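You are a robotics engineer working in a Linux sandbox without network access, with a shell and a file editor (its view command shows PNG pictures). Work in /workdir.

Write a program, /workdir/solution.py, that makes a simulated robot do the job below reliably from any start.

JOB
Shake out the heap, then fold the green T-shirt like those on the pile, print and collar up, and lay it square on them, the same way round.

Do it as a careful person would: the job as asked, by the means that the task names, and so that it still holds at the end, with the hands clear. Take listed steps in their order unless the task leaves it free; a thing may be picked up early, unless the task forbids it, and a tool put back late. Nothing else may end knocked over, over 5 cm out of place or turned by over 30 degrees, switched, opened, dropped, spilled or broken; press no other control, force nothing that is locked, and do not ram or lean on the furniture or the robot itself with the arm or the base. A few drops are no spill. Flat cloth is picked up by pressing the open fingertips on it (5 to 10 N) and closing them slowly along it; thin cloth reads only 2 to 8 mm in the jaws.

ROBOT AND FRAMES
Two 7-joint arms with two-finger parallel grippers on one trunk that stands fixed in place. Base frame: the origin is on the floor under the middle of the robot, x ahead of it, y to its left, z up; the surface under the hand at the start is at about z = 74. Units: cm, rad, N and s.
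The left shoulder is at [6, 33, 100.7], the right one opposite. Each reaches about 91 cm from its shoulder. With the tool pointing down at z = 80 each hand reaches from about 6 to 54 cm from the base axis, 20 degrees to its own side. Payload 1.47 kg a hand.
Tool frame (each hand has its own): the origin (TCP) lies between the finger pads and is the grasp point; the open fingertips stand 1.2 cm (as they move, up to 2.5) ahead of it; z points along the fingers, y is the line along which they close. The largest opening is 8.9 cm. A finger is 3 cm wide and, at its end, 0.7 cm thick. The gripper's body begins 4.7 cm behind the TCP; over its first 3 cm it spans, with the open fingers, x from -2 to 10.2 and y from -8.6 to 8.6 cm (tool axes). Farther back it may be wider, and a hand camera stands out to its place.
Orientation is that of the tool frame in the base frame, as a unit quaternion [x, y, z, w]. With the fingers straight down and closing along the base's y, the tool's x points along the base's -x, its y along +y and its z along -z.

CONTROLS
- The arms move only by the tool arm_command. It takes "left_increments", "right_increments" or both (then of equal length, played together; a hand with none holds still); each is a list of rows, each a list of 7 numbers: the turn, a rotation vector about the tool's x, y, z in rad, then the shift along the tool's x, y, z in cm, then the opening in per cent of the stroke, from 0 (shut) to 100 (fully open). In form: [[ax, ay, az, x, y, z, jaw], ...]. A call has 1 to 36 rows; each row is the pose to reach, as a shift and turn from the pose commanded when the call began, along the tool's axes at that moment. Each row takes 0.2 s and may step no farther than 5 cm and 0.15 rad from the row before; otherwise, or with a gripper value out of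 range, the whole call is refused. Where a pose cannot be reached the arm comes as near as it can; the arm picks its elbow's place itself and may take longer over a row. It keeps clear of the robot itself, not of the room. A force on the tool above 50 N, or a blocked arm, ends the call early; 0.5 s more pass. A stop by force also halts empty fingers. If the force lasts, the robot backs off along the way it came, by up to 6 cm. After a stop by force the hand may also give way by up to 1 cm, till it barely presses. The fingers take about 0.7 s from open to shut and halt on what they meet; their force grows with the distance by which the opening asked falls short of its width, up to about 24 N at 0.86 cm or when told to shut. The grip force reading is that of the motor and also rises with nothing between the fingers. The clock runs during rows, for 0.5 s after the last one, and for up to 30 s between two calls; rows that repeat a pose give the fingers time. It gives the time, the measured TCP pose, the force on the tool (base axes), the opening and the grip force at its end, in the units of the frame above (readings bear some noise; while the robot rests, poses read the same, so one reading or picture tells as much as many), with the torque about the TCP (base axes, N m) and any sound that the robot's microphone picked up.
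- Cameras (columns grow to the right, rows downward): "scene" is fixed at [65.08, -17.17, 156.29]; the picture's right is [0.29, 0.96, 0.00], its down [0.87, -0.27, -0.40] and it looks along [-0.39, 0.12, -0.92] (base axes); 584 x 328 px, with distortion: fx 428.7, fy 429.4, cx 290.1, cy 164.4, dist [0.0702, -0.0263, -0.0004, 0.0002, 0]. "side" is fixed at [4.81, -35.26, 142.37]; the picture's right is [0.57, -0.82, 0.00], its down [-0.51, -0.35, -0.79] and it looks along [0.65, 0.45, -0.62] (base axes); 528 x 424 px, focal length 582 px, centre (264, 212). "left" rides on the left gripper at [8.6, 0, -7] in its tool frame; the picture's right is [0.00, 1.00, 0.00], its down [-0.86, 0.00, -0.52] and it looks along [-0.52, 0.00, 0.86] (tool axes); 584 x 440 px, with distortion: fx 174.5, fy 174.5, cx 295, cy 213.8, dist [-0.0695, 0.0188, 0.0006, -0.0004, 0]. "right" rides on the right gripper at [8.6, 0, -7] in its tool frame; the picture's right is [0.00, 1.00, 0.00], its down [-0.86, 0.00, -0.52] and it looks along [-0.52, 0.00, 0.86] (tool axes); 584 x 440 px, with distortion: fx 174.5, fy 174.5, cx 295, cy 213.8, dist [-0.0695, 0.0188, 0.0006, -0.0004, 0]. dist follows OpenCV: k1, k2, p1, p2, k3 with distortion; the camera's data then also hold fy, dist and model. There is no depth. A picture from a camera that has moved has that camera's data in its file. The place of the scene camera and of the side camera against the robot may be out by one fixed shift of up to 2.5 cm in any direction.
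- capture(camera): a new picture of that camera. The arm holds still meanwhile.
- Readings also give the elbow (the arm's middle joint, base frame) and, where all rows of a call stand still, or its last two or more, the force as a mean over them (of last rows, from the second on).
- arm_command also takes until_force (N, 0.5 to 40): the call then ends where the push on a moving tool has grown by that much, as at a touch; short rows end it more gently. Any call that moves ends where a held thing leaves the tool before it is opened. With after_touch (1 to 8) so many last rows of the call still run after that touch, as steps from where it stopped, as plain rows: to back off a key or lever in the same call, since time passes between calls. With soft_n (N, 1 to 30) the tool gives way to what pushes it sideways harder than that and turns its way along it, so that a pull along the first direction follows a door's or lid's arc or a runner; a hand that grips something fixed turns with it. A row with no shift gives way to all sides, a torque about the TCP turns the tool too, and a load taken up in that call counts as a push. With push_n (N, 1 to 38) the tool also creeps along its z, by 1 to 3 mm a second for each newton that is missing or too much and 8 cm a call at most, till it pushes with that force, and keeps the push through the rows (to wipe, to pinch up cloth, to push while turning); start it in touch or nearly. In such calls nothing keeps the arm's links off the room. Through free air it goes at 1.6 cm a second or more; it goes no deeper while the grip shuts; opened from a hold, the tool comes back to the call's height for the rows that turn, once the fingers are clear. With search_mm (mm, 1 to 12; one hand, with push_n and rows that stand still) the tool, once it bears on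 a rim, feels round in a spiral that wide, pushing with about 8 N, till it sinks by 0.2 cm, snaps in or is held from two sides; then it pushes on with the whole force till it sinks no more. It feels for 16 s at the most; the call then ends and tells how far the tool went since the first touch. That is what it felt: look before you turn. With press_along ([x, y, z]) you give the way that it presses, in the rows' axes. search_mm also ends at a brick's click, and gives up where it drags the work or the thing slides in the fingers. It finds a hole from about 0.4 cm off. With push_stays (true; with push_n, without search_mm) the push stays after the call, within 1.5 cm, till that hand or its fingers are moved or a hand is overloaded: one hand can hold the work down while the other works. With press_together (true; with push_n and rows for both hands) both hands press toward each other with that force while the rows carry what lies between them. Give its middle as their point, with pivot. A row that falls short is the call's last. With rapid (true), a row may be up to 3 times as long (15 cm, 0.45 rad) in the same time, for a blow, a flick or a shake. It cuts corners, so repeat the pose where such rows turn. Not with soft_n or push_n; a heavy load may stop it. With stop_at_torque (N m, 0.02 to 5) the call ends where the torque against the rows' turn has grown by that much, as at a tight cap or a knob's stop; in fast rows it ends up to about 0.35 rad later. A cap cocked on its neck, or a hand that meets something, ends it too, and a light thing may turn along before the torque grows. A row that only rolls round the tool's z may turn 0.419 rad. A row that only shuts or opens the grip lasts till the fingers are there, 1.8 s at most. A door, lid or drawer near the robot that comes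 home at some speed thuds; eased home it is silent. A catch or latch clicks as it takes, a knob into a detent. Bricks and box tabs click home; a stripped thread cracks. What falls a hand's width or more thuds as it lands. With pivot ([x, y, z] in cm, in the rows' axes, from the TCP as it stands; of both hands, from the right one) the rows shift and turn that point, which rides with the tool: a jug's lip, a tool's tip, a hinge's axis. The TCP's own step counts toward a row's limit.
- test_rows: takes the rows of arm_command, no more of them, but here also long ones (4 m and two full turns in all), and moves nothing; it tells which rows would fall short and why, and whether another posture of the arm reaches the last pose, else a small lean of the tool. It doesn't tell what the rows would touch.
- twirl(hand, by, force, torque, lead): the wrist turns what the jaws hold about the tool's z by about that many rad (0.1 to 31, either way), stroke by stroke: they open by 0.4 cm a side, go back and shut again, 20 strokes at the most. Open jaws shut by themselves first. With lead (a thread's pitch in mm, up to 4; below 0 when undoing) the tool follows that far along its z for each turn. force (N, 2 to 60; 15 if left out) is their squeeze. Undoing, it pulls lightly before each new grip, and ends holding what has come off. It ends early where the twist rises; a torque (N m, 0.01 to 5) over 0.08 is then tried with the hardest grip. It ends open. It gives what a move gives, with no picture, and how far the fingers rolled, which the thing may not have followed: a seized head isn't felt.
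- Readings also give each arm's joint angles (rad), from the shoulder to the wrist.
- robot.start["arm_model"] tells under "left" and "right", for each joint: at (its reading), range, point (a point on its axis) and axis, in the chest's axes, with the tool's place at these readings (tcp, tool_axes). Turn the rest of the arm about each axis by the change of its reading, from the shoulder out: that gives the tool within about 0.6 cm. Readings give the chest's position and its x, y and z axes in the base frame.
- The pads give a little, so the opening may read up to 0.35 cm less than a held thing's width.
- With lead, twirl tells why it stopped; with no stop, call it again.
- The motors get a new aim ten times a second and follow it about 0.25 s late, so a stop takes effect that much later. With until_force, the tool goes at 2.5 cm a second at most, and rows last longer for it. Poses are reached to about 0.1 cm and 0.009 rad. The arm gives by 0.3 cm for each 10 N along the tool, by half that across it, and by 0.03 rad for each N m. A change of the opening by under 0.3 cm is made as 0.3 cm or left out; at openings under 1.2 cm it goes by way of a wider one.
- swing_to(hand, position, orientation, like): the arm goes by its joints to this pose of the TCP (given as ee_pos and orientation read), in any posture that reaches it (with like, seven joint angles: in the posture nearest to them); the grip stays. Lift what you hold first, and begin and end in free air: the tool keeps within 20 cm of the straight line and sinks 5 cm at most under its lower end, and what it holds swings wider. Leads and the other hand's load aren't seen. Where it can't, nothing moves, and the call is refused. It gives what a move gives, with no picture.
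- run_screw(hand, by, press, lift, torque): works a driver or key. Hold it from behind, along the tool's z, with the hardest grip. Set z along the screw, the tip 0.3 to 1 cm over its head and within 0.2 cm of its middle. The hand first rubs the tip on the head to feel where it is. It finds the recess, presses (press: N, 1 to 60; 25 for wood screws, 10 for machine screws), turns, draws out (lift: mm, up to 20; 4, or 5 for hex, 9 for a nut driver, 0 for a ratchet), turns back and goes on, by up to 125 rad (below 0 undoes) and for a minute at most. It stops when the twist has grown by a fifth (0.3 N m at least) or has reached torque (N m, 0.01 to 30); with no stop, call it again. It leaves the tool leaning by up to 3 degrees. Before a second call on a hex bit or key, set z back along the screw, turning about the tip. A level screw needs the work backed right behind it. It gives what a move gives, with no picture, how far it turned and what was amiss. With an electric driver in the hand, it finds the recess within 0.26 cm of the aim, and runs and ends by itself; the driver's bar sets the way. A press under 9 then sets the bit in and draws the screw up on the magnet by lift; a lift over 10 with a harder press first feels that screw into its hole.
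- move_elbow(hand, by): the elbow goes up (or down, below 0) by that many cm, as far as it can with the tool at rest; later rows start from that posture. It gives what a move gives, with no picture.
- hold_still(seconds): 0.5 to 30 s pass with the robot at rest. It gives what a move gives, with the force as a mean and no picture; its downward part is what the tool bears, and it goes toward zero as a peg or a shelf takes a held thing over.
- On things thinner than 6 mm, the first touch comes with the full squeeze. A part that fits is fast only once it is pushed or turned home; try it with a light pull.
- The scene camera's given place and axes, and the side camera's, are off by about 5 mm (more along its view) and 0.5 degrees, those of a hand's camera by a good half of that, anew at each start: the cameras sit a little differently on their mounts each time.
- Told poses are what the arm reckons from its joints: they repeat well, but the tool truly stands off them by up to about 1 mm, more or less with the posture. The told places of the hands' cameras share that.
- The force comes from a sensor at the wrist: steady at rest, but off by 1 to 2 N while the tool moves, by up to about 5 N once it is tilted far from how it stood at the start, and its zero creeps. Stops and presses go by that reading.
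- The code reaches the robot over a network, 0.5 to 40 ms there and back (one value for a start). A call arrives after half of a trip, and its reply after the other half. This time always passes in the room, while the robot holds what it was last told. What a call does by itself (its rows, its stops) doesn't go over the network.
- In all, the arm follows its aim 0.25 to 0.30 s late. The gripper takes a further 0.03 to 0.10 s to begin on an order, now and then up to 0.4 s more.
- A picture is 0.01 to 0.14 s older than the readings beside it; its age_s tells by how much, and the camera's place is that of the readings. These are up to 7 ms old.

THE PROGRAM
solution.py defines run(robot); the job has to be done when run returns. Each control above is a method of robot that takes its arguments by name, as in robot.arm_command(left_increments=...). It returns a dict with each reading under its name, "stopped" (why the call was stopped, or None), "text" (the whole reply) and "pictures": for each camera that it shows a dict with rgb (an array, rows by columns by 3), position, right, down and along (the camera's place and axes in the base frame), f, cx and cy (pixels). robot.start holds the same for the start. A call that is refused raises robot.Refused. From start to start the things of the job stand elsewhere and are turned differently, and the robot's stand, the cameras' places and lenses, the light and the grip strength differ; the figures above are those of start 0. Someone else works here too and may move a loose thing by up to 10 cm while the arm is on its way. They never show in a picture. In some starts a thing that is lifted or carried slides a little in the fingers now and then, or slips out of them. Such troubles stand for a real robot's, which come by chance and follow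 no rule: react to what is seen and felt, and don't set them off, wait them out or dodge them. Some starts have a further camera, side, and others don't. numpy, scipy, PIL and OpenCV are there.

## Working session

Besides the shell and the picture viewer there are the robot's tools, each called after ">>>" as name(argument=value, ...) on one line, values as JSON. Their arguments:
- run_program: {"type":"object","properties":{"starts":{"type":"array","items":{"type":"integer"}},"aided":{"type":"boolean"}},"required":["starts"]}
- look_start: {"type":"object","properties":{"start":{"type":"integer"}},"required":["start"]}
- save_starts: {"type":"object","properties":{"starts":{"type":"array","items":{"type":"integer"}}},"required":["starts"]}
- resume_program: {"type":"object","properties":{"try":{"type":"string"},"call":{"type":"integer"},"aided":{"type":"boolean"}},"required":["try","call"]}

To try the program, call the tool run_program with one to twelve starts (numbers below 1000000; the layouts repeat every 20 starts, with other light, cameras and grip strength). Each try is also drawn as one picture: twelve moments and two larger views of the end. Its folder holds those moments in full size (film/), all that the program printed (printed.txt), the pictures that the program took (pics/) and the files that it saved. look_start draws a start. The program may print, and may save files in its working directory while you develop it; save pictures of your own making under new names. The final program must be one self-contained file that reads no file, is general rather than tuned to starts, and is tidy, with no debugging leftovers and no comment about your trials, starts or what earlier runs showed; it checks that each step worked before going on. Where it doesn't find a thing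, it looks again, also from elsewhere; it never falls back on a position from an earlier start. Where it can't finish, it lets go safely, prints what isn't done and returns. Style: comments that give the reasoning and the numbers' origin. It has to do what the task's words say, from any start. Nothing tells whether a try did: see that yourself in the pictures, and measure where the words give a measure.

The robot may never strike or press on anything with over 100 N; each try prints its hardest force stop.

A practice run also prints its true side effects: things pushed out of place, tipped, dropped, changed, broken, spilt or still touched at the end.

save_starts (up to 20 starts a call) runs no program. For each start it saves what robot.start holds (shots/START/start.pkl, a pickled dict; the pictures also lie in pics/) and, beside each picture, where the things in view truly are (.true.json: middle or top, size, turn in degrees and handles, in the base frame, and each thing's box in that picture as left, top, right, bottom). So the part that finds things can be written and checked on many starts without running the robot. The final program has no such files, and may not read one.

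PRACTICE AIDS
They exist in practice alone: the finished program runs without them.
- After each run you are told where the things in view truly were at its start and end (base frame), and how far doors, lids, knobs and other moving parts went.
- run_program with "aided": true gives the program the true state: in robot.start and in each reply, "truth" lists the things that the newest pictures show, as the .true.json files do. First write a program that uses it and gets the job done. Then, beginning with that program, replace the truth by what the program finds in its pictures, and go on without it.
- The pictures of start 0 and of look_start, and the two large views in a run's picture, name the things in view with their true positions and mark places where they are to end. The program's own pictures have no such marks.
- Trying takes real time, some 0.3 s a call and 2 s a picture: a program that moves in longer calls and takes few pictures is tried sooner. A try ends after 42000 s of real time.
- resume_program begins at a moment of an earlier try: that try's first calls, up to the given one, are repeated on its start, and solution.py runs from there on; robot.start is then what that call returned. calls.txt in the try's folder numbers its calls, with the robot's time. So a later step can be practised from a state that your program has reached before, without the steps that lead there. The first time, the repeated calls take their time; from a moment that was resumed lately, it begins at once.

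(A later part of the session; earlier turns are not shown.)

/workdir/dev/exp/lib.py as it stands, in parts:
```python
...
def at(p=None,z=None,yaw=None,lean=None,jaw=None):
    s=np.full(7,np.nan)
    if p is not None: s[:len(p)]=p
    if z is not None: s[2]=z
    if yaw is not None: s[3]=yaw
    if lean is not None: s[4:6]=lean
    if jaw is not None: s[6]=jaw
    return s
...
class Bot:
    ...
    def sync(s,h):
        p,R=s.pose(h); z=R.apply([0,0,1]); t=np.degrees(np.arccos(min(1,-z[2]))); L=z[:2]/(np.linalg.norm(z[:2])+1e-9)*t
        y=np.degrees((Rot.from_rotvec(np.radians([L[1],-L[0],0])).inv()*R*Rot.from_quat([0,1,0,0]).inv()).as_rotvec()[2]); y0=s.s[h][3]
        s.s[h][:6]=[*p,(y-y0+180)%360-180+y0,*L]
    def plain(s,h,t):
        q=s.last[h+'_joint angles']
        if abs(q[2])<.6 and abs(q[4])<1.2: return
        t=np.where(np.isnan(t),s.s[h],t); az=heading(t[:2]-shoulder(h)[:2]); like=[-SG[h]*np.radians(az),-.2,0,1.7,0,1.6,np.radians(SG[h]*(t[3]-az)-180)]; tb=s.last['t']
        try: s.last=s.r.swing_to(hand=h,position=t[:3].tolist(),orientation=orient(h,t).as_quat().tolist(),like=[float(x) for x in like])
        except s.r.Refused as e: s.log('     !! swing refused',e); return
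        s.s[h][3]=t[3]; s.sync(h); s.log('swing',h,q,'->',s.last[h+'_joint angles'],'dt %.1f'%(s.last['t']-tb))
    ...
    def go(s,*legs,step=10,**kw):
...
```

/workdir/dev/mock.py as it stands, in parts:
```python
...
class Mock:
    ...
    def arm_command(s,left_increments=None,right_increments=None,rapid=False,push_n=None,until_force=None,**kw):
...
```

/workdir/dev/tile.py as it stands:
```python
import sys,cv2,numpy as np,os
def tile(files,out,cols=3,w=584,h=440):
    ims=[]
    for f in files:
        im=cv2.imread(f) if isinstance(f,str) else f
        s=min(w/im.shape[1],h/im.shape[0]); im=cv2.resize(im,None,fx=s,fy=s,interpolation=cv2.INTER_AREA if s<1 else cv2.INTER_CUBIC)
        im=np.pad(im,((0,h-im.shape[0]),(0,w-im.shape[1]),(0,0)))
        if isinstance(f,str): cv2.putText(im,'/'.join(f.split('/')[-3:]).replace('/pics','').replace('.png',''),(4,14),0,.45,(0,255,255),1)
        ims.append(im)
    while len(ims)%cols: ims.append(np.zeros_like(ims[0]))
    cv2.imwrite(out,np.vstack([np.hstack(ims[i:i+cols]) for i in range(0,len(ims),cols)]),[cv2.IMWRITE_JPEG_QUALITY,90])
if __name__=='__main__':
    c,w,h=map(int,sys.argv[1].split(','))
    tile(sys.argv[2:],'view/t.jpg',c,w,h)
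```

View /workdir/view/a.jpg

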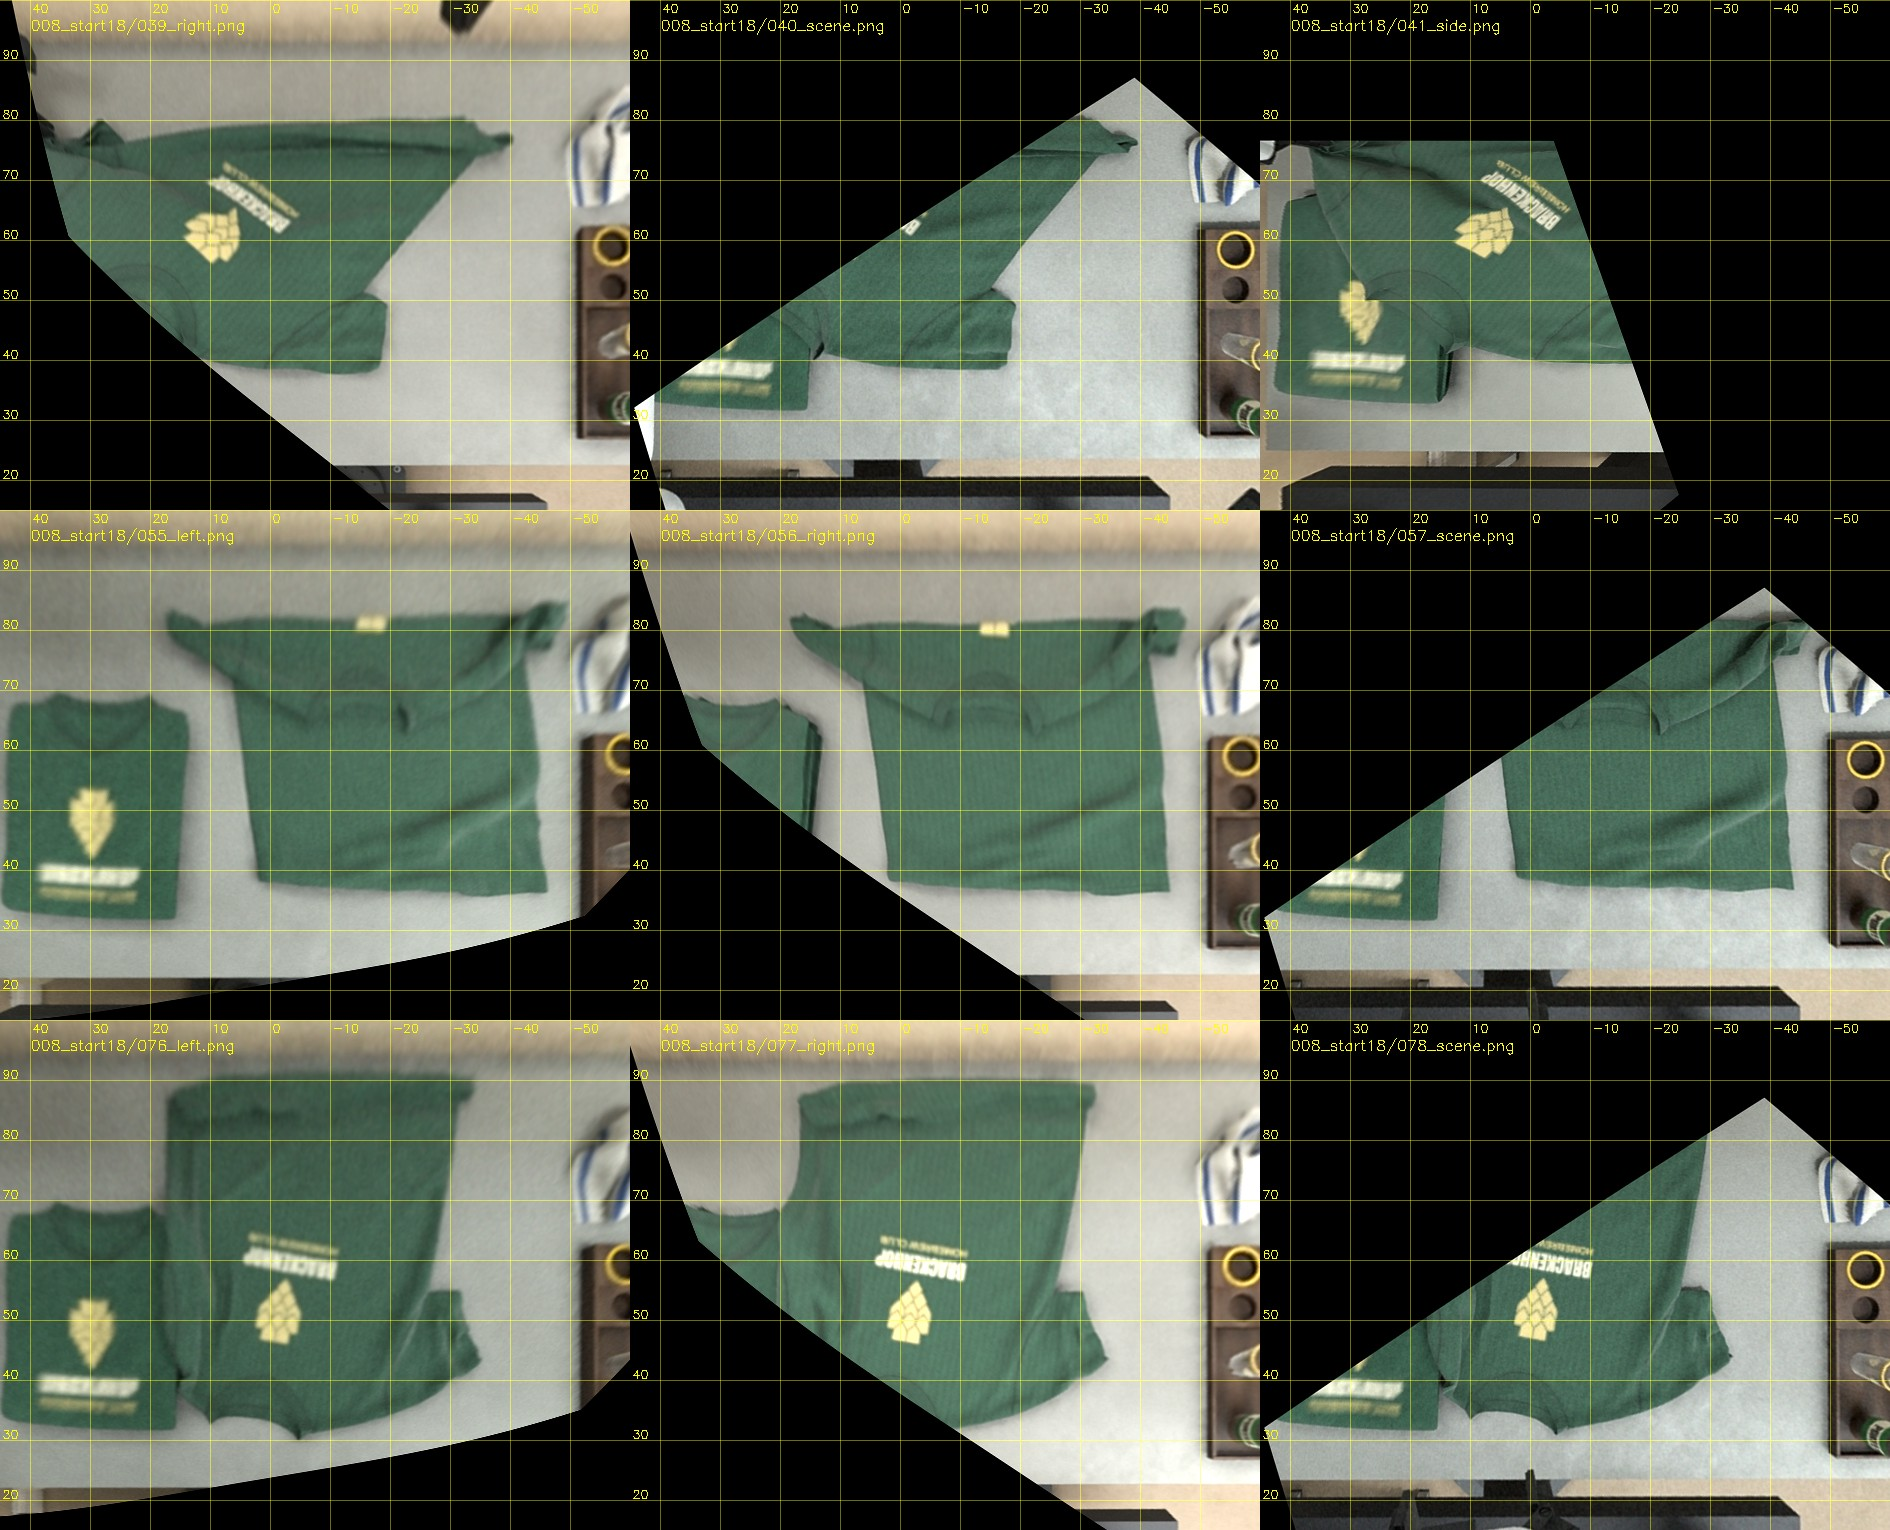

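View /workdir/view/b.jpg

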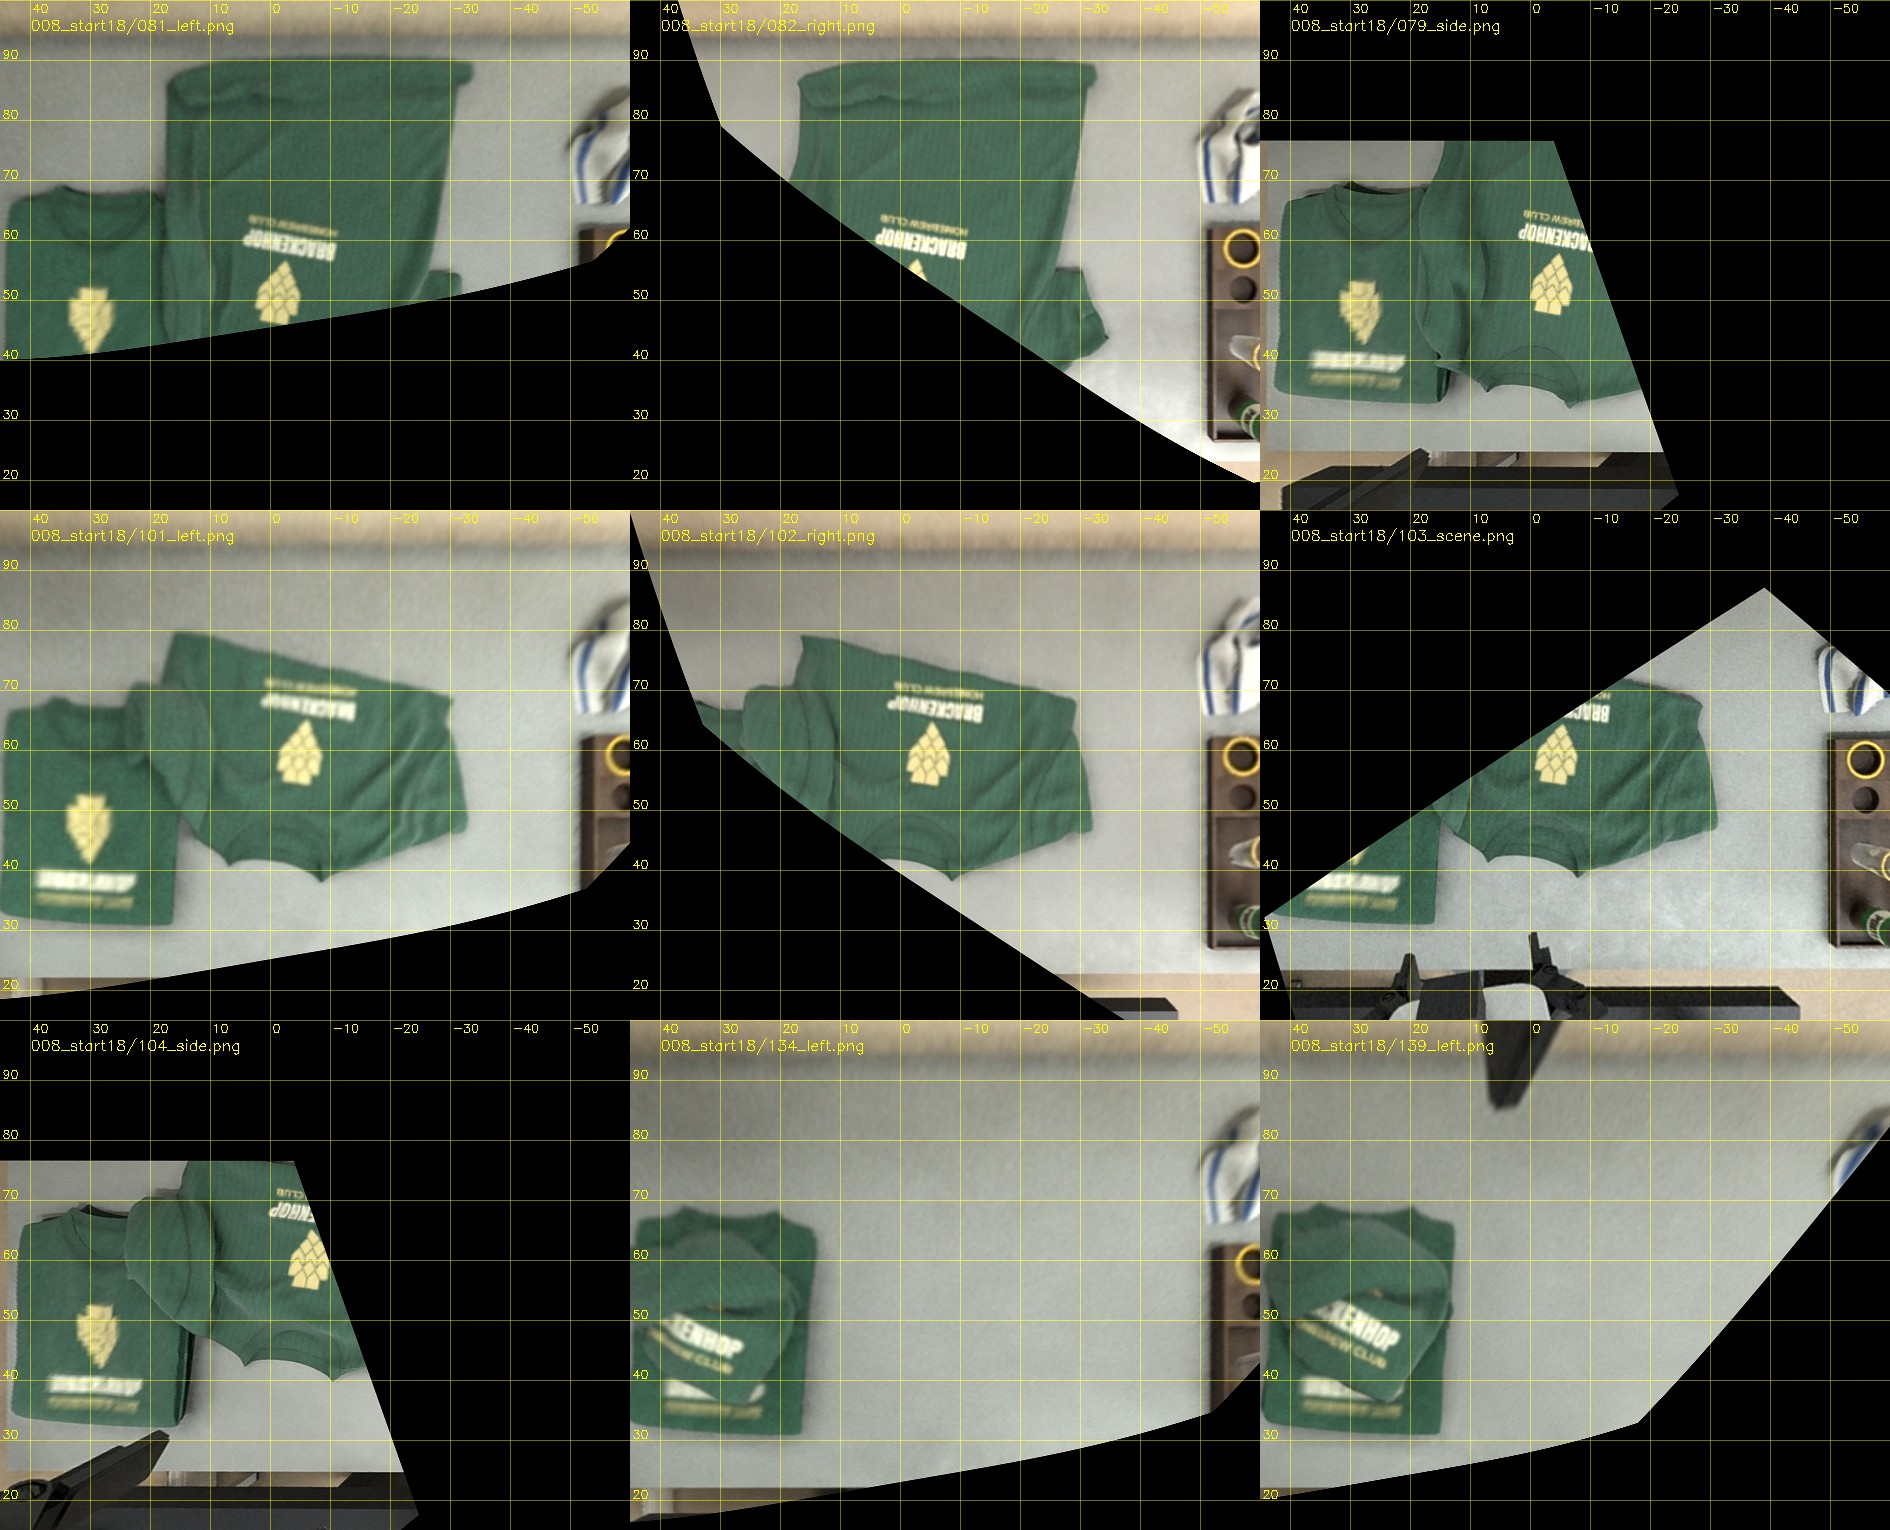

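```bash
cd /workdir; grep "^cap" runs/008_start18/log.txt | sed -n '14,40p' | cut -c1-200; P=runs/008_start18/pics; python3 dev/tile.py 3,584,440 $P/060_left.png $P/064_left.png $P/061_right.png $P/065_right.png $P/067_scene.png $P/068_side.png $P/070_scene.png $P/071_side.png $P/073_scene.png
```

```text
cap left right scene side [[[36.9, -44.1, 74.2], [42.0, -1.9, 74.2], [81.4, 17.3, 75.1], [79.1, -42.9, 75.4]], [65.3, -14.5, 74.6], 0.65, 79.2]
cap left right [[[36.8, -44.1, 74.2], [42.0, -2.1, 74.2], [81.4, 17.3, 75.1], [79.1, -42.9, 75.4]], [65.3, -14.5, 74.6], 0.65, 79.2]
cap left right [[[38.5, -44.5, 74.3], [43.2, -2.5, 74.1], [81.1, 17.2, 75.1], [78.5, -42.9, 75.4]], [64.7, -14.4, 74.6], 0.62, 79.2]
cap scene side [[[45.2, -35.8, 141.5], [45.9, 10.5, 139.6], [50.9, 16.7, 96.5], [45.6, -28.2, 89.9]], [46.8, 3.0, 85.8], 0.09, 143.4]
cap scene side [[[45.1, -35.9, 139.9], [45.8, 10.8, 138.0], [50.1, 14.5, 94.5], [46.3, -28.7, 88.4]], [45.9, 2.7, 84.1], 0.09, 141.6]
cap scene [[[86.4, -36.1, 75.7], [87.3, 10.6, 74.8], [54.1, 13.8, 76.2], [42.5, -32.0, 74.1]], [33.8, 2.4, 74.3], 0.73, 80.1]
cap left right scene side [[[87.1, -31.9, 74.5], [86.3, 11.4, 74.5], [54.1, 13.8, 76.2], [42.7, -32.1, 74.1]], [33.9, 2.3, 74.2], 0.74, 80.2]
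cap left right [[[87.1, -31.9, 74.5], [86.3, 11.4, 74.5], [54.1, 13.8, 76.2], [42.7, -32.1, 74.1]], [33.9, 2.3, 74.2], 0.74, 80.2]
cap left right [[[87.1, -31.9, 74.5], [86.0, 11.4, 74.5], [54.3, 13.8, 76.3], [42.7, -32.1, 74.1]], [33.9, 2.3, 74.2], 0.74, 80.1]
cap left right [[[84.6, -31.7, 74.4], [83.9, 11.4, 74.5], [55.2, 13.7, 76.6], [44.2, -33.1, 74.1]], [34.9, 1.7, 74.2], 0.71, 80.3]
cap scene side left [[[51.0, -21.8, 76.0], [63.2, 15.8, 79.0], [54.6, 21.6, 78.5], [44.2, -25.4, 83.1]], [39.1, -1.7, 74.2], 0.21, 104.9]
cap scene side left [[[52.2, -21.8, 75.1], [65.3, 15.8, 77.5], [57.1, 20.2, 78.7], [48.6, -27.3, 74.2]], [41.8, -0.9, 74.2], 0.45, 81.9]
cap left right scene side [[[52.1, -21.7, 75.1], [65.3, 15.8, 77.5], [57.0, 20.2, 78.6], [48.6, -27.3, 74.2]], [41.8, -0.9, 74.2], 0.45, 81.9]
cap left right [[[52.1, -21.7, 75.1], [65.4, 14.9, 76.9], [57.3, 18.4, 78.8], [48.6, -27.3, 74.2]], [41.8, -0.9, 74.2], 0.44, 82.0]
cap left right [[[52.5, -20.6, 75.1], [65.0, 14.7, 76.1], [57.4, 17.7, 78.9], [48.5, -26.9, 74.1]], [42.3, 0.3, 74.2], 0.42, 81.9]
cap scene side [[[54.7, -12.6, 75.0], [57.1, 1.3, 87.2], [64.3, 11.5, 84.5], [51.1, -20.5, 74.1]], [46.9, 6.2, 81.7], 0.24, 99.6]
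cap scene side left right [[[57.5, 16.6, 94.7], [55.2, 10.6, 117.2], [46.8, 7.0, 115.6], [49.8, 13.0, 83.3]], [61.4, 11.1, 112.8], 0.09, 132.5]
cap left right scene side [[[55.9, 30.6, 78.5], [56.7, 42.6, 86.2], [46.7, 38.2, 85.3], [48.8, 17.3, 78.0]], [58.8, 45.7, 79.9], 0.14, 101.5]
cap left right scene side [[[56.0, 29.8, 78.2], [56.2, 29.5, 83.6], [45.3, 30.7, 81.2], [48.8, 17.3, 78.0]], [57.0, 35.8, 84.3], 0.13, 86.9]
cap left right scene side [[[56.0, 29.9, 78.2], [56.2, 30.0, 83.5], [45.3, 31.1, 81.1], [48.7, 17.4, 78.0]], [57.2, 36.3, 83.7], 0.13, 86.9]
cap left [[[56.0, 29.9, 78.2], [56.2, 30.0, 83.5], [45.3, 31.1, 81.1], [48.7, 17.4, 78.0]], [57.2, 36.3, 83.7], 0.13, 86.9]
```

View /workdir/view/t.jpg

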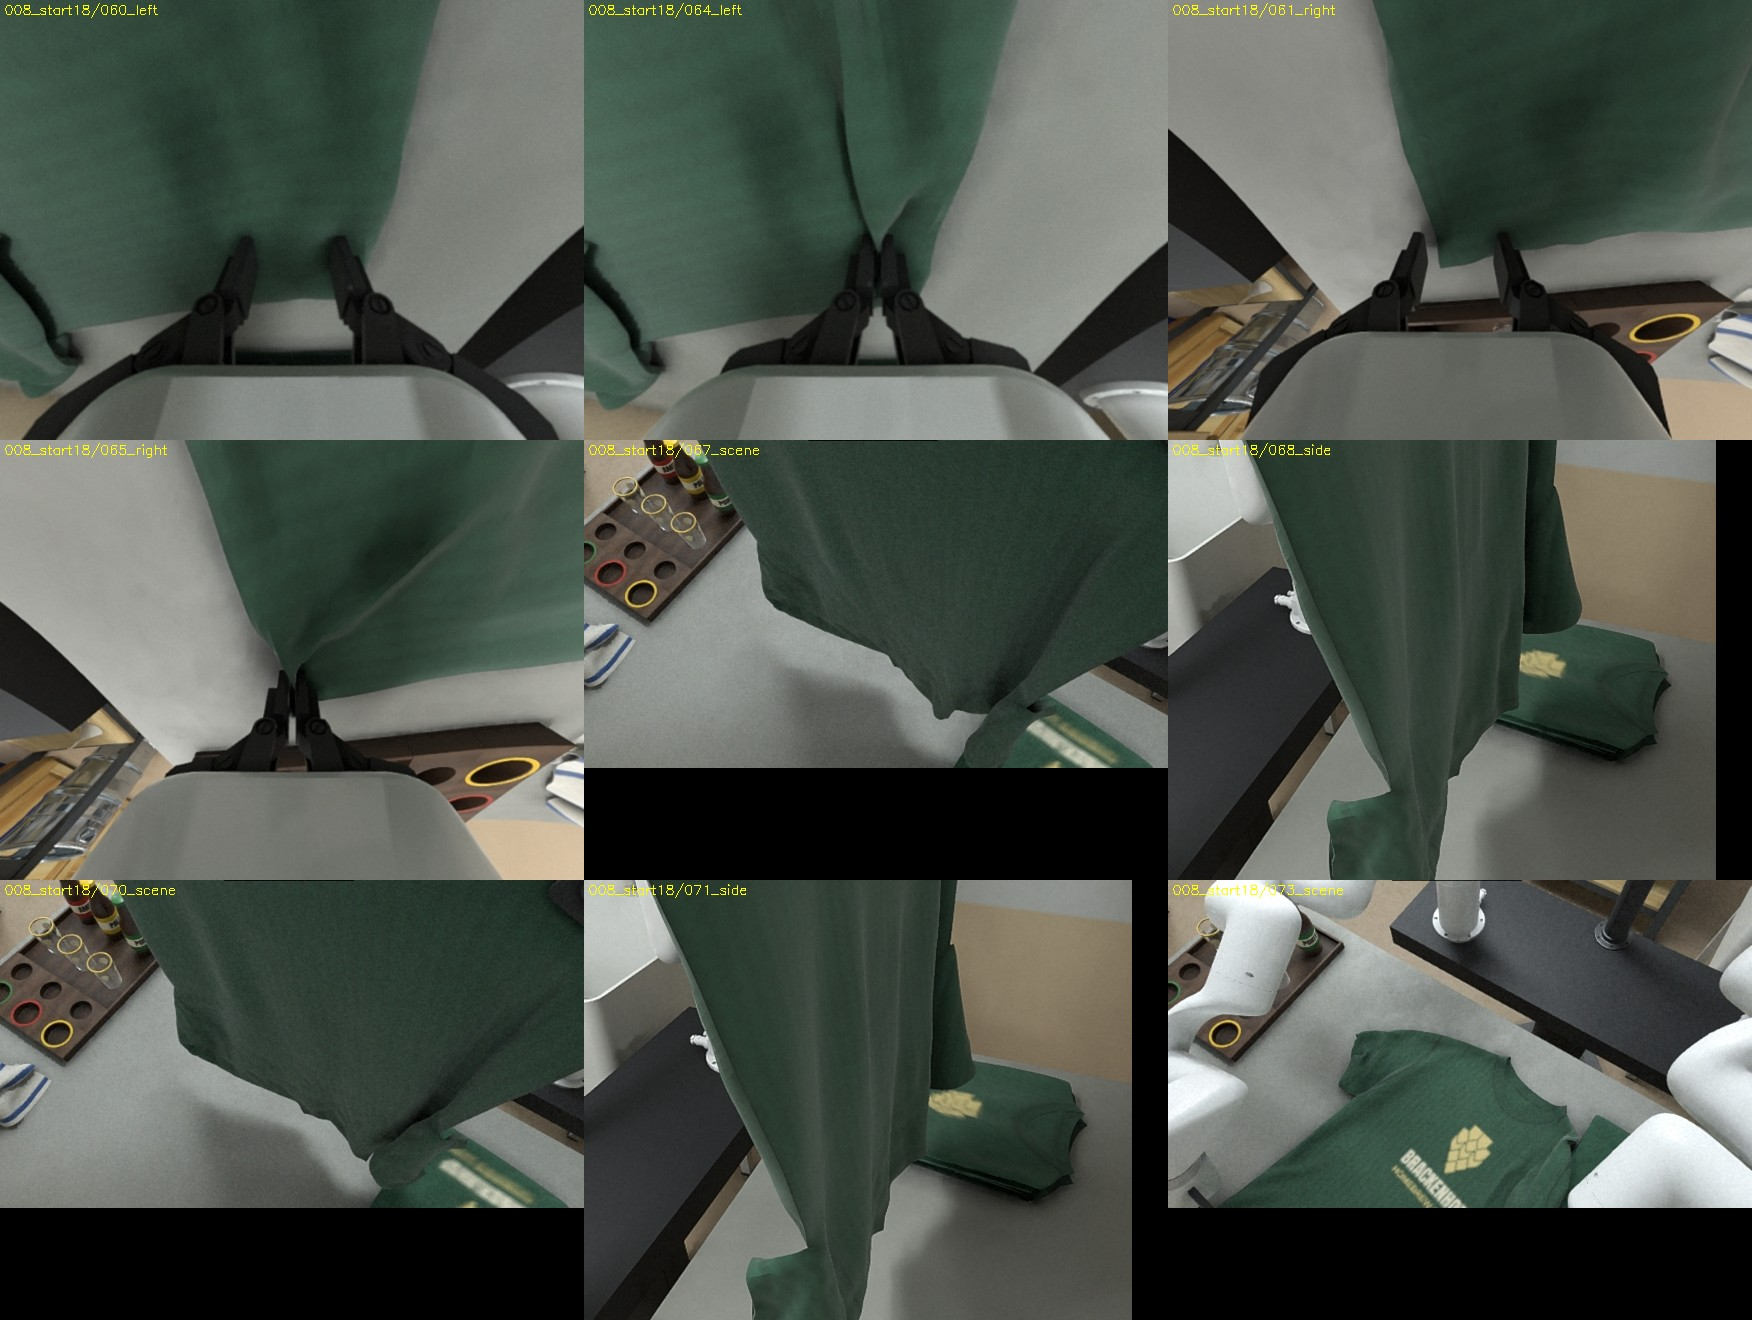

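```bash
cd /workdir; P=runs/008_start18/pics; python3 dev/tile.py 3,584,440 $P/088_left.png $P/089_right.png $P/091_scene.png $P/092_side.png $P/093_left.png $P/095_scene.png $P/096_side.png $P/097_left.png $P/104_side.png; grep -A2 "^go" runs/008_start18/log.txt | grep -o "F\[[^]]*\] w[0-9.]*" | tr '\n' ' '
```

```text
F[0.1, -0.2, 0.0] w8.88 F[-0.1, -0.4, -0.4] w8.88 F[0.8, -0.4, -0.1] w4.96 F[-0.8, -0.6, 7.2] w0.36 F[0.7, -2.4, 1.5] w0.32 F[1.0, -2.6, -3.6] w8.88 F[0.9, -3.0, -3.9] w8.88 F[0.9, -2.9, -3.7] w8.88 F[1.2, -2.7, -3.8] w8.88 F[0.9, -2.8, -3.6] w0.28 F[-0.1, -1.5, -0.6] w0.32 F[0.0, 1.6, -1.0] w0.28 F[0.0, -1.0, 1.4] w0.32 F[0.8, 1.1, 0.6] w0.28 F[-0.4, 0.1, 0.2] w8.88 F[0.3, 0.1, 0.1] w5.04 F[1.2, 0.9, 5.9] w0.52 F[0.5, -0.5, -0.7] w0.32 F[0.0, 0.4, -1.0] w0.48 F[0.5, -0.8, 1.9] w0.32 F[-0.4, -0.4, 1.7] w0.48 F[-0.1, -0.3, 0.6] w3.52 F[-0.3, 0.2, 0.2] w3.48 F[-0.1, -0.3, -0.1] w8.84 F[-0.1, -0.3, -0.3] w8.88 F[-0.2, 0.1, 0.2] w4.96 F[0.1, 0.0, -0.1] w5.0 F[0.2, 0.8, 7.7] w0.48 F[-0.3, -0.2, 8.4] w0.4 F[-0.4, -3.6, 0.1] w0.44 F[-0.6, 2.9, -0.6] w0.4 F[-0.3, -4.4, -0.1] w0.44 F[-0.5, 3.6, -1.0] w0.36 F[-0.4, -4.9, 1.0] w0.4 F[-0.2, 3.6, -0.5] w0.36 F[0.3, -0.3, -2.2] w3.52 F[-0.6, -0.2, -3.1] w3.52 F[-0.1, 0.0, 0.0] w8.88 F[0.2, 0.2, -0.4] w8.88 F[0.7, -0.2, -0.4] w8.88 F[0.3, 0.3, -0.8] w8.88 F[0.4, -0.3, 0.1] w5.0 F[0.1, -0.1, -0.1] w5.0 F[-0.3, 0.1, 7.4] w0.4 F[0.4, 0.0, 7.2] w0.44 F[0.0, 0.0, -0.6] w0.4 F[0.4, 0.1, -0.6] w0.44 F[-0.7, 0.4, 2.1] w0.4 F[-0.1, 0.0, 1.1] w0.44 F[-0.1, -0.1, 0.4] w2.96 F[0.4, 0.1, -0.1] w3.04 F[-0.1, -0.1, 0.4] w8.88 F[0.0, -0.1, -0.4] w8.88 F[-5.3, 1.1, -0.3] w5.04 F[4.5, -2.2, 2.3] w5.0 F[-7.2, 4.5, 7.0] w0.8 F[3.1, -6.1, 7.5] w0.0 F[-7.3, 13.0, 0.5] w0.76 F[7.5, -14.5, -2.0] w0.0 F[0.2, -0.3, -1.4] w0.68 F[0.3, -1.7, -2.8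] w0.0 F[0.4, -0.2, -1.0] w0.68 F[0.6, -2.3, -3.4] w0.0 F[1.5, 9.9, 11.1] w0.76 F[-1.6, -13.8, -4.8] w0.0 F[4.5, 21.3, 9.5] w2.44 F[-3.6, -22.9, -11.9] w2.48 F[-0.3, -0.4, 0.4] w8.88 F[-0.3, -0.2, -0.2] w8.88 F[-0.4, -0.1, 0.2] w8.88 
```

View /workdir/view/t.jpg

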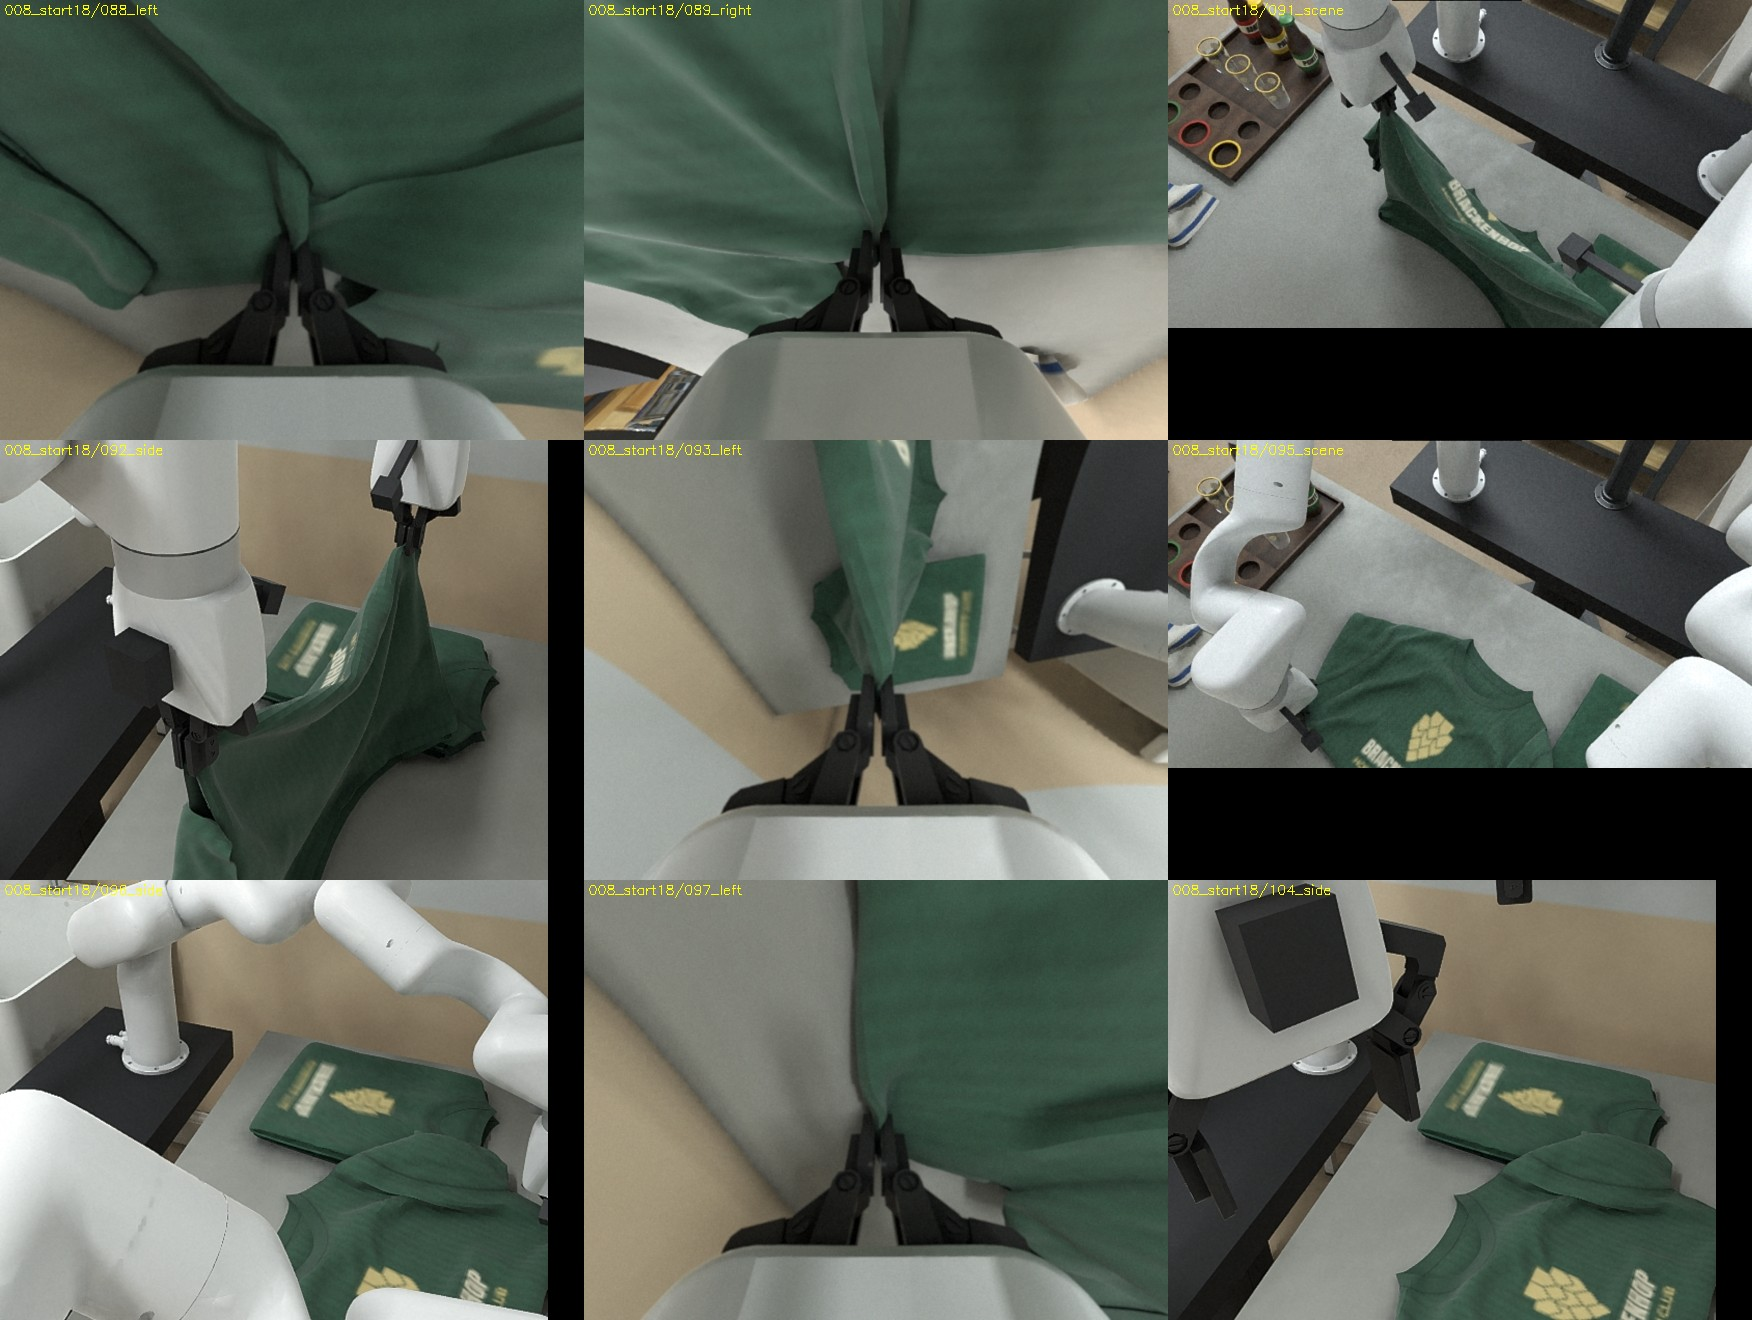

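```bash
cd /workdir; cp solution.py dev/exp/run008.py; cat dev/exp/lib.py > solution.py; cat >> solution.py <<'EOF'
def run(robot):
    b=Bot(robot); b.plain('right',at([36,-34,100],yaw=-90,lean=(0,0))); b.go(dict(right=at([36,-34,100],yaw=-90,lean=(0,0),jaw=5)))
    def close(rows,**kw):
        t=b.last['t']; b.last=robot.arm_command(right_increments=rows,**kw); b.sync('right'); print('  dt %.1f'%(b.last['t']-t),'w',b.last['right_grip_width'],'F',b.last['right_ft_force'],'z',b.last['right_ee_pos'][2])
    for wig in (0,.05,.11,.21):
        print('air',wig); close([[0,0,0,wig*(k%2),0,0,56*(1-k/4)] for k in range(1,5)]); close([[0,0,0,0,0,0,56]])
    print('air single'); close([[0,0,0,0,0,0,0]]); close([[0,0,0,0,0,0,56]])
    print('air turn'); close([[0,0,.012*(k%2),0,0,0,56*(1-k/4)] for k in range(1,5)]); close([[0,0,0,0,0,0,56]])
    for wig in (0,.11,.21):
        b.go(dict(right=at([36,-34,80],jaw=5),n=2),dict(right=at([36,-34,77.2]),n=2))
        print('table',wig); close([[0,0,0,0,0,0,56]]*3+[[0,0,0,wig*(k%2),0,0,56*(1-k/4)] for k in range(1,5)],push_n=7)
    b.go(dict(right=at([36,-34,80],jaw=5),n=2),dict(right=at([36,-34,77.2]),n=2))
    print('table split'); close([[0,0,0,0,0,0,56]]*2,push_n=7); close([[0,0,0,.21*(k%2),0,0,56*(1-k/4)] for k in range(1,5)],push_n=7)
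    b.go(dict(right=at([36,-34,80],jaw=5),n=2),dict(right=at([36,-34,77.2]),n=2))
    print('table plain'); 
    for z in (76.4,76.2,76.0):
        b.go(dict(right=at([36,-34,z]),n=1)); print(z,b.last['right_ft_force'],b.last['right_ee_pos'])
    b.go(dict(right=at([36,-34,100])))
EOF
```

```text
(no output)
```

>>> run_program(starts=[18], aided=true)

```text
start 18: the program ran to its end; ended at 39 s after 28 calls; force stops 0; side effects: none; picture: runs/009_start18/film.png
truly, at the start (base frame, cm): green t-shirt middle [54.6, -7.7, 78.4], its own corners (two of the hem, then the upper outer ends) [[64.0, -6.9, 74.4], [53.6, -9.6, 74.2], [62.7, 4.8, 75.2], [61.5, -13.7, 74.1]], the middle of its top edge [43.7, -4.6, 74.5], 12% lying open; folded green t-shirt middle [50.6, 28.1, 76.9], turned -93.0 degrees; folded green t-shirt middle [52.3, 28.0, 74.9], turned -96.0 degrees
truly, at the end (base frame, cm): green t-shirt middle [54.6, -7.7, 78.4], its own corners (two of the hem, then the upper outer ends) [[64.0, -6.9, 74.4], [53.6, -9.6, 74.2], [62.7, 4.8, 75.2], [61.5, -13.7, 74.1]], the middle of its top edge [43.7, -4.6, 74.5], 12% lying open; green capped bottle middle [32.0, -56.6, 82.8], turned -90.0 degrees; tasting glass middle [42.5, -56.6, 78.3], turned -90.0 degrees; yellow capped bottle middle [32.0, -65.0, 82.8], turned -90.0 degrees; folded green t-shirt middle [50.6, 28.1, 76.9], turned -93.0 degrees; tasting glass middle [42.5, -65.0, 78.3], turned -90.0 degrees; folded green t-shirt middle [52.3, 28.0, 74.9], turned -96.0 degrees; tasting tray middle [44.5, -65.0, 75.1], turned -90.0 degrees; red capped bottle middle [32.0, -73.3, 82.8], turned -90.0 degrees
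air 0
  dt 2.2 w 0.0 F [0.1, -0.2, -0.2] z 100.01
  dt 1.3 w 4.96 F [0.1, -0.2, -0.1] z 100.01
air 0.05
  dt 2.1 w 0.0 F [0.1, 0.0, -0.2] z 100.01
  dt 1.2 w 4.96 F [-0.1, -0.2, -0.2] z 100.01
air 0.11
  dt 1.3 w 0.0 F [0.3, -0.2, -0.1] z 100.01
  dt 1.2 w 4.96 F [0.1, -0.2, -0.1] z 100.01
air 0.21
  dt 1.3 w 0.0 F [0.1, -0.1, -0.1] z 100.01
  dt 1.3 w 5.0 F [0.3, -0.1, 0.0] z 100.01
air single
  dt 1.2 w 0.0 F [0.0, -0.4, 0.0] z 100.01
  dt 1.1 w 5.0 F [0.2, -0.3, -0.1] z 100.01
air turn
  dt 1.3 w 0.0 F [-0.1, 0.1, 0.0] z 100.0
  dt 1.2 w 4.96 F [0.1, 0.0, 0.3] z 100.01
table 0
  dt 3.0 w 0.0 F [-1.3, 0.2, 5.4] z 76.44
table 0.11
  dt 1.9 w 0.0 F [-1.0, 1.2, 6.5] z 76.43
table 0.21
  dt 1.9 w 0.0 F [-0.5, 2.6, 5.1] z 76.42
table split
  dt 1.0 w 5.0 F [0.3, -0.1, 0.0] z 76.63
  dt 1.3 w 0.0 F [0.1, 0.1, -0.1] z 76.63
table plain
76.4 [0.1, 0.2, 0.0] [36.0, -34.05, 76.43]
76.2 [0.5, 0.4, 2.1] [36.15, -33.98, 76.3]
76.0 [-1.4, -0.4, 12.7] [36.15, -33.99, 76.28]
```

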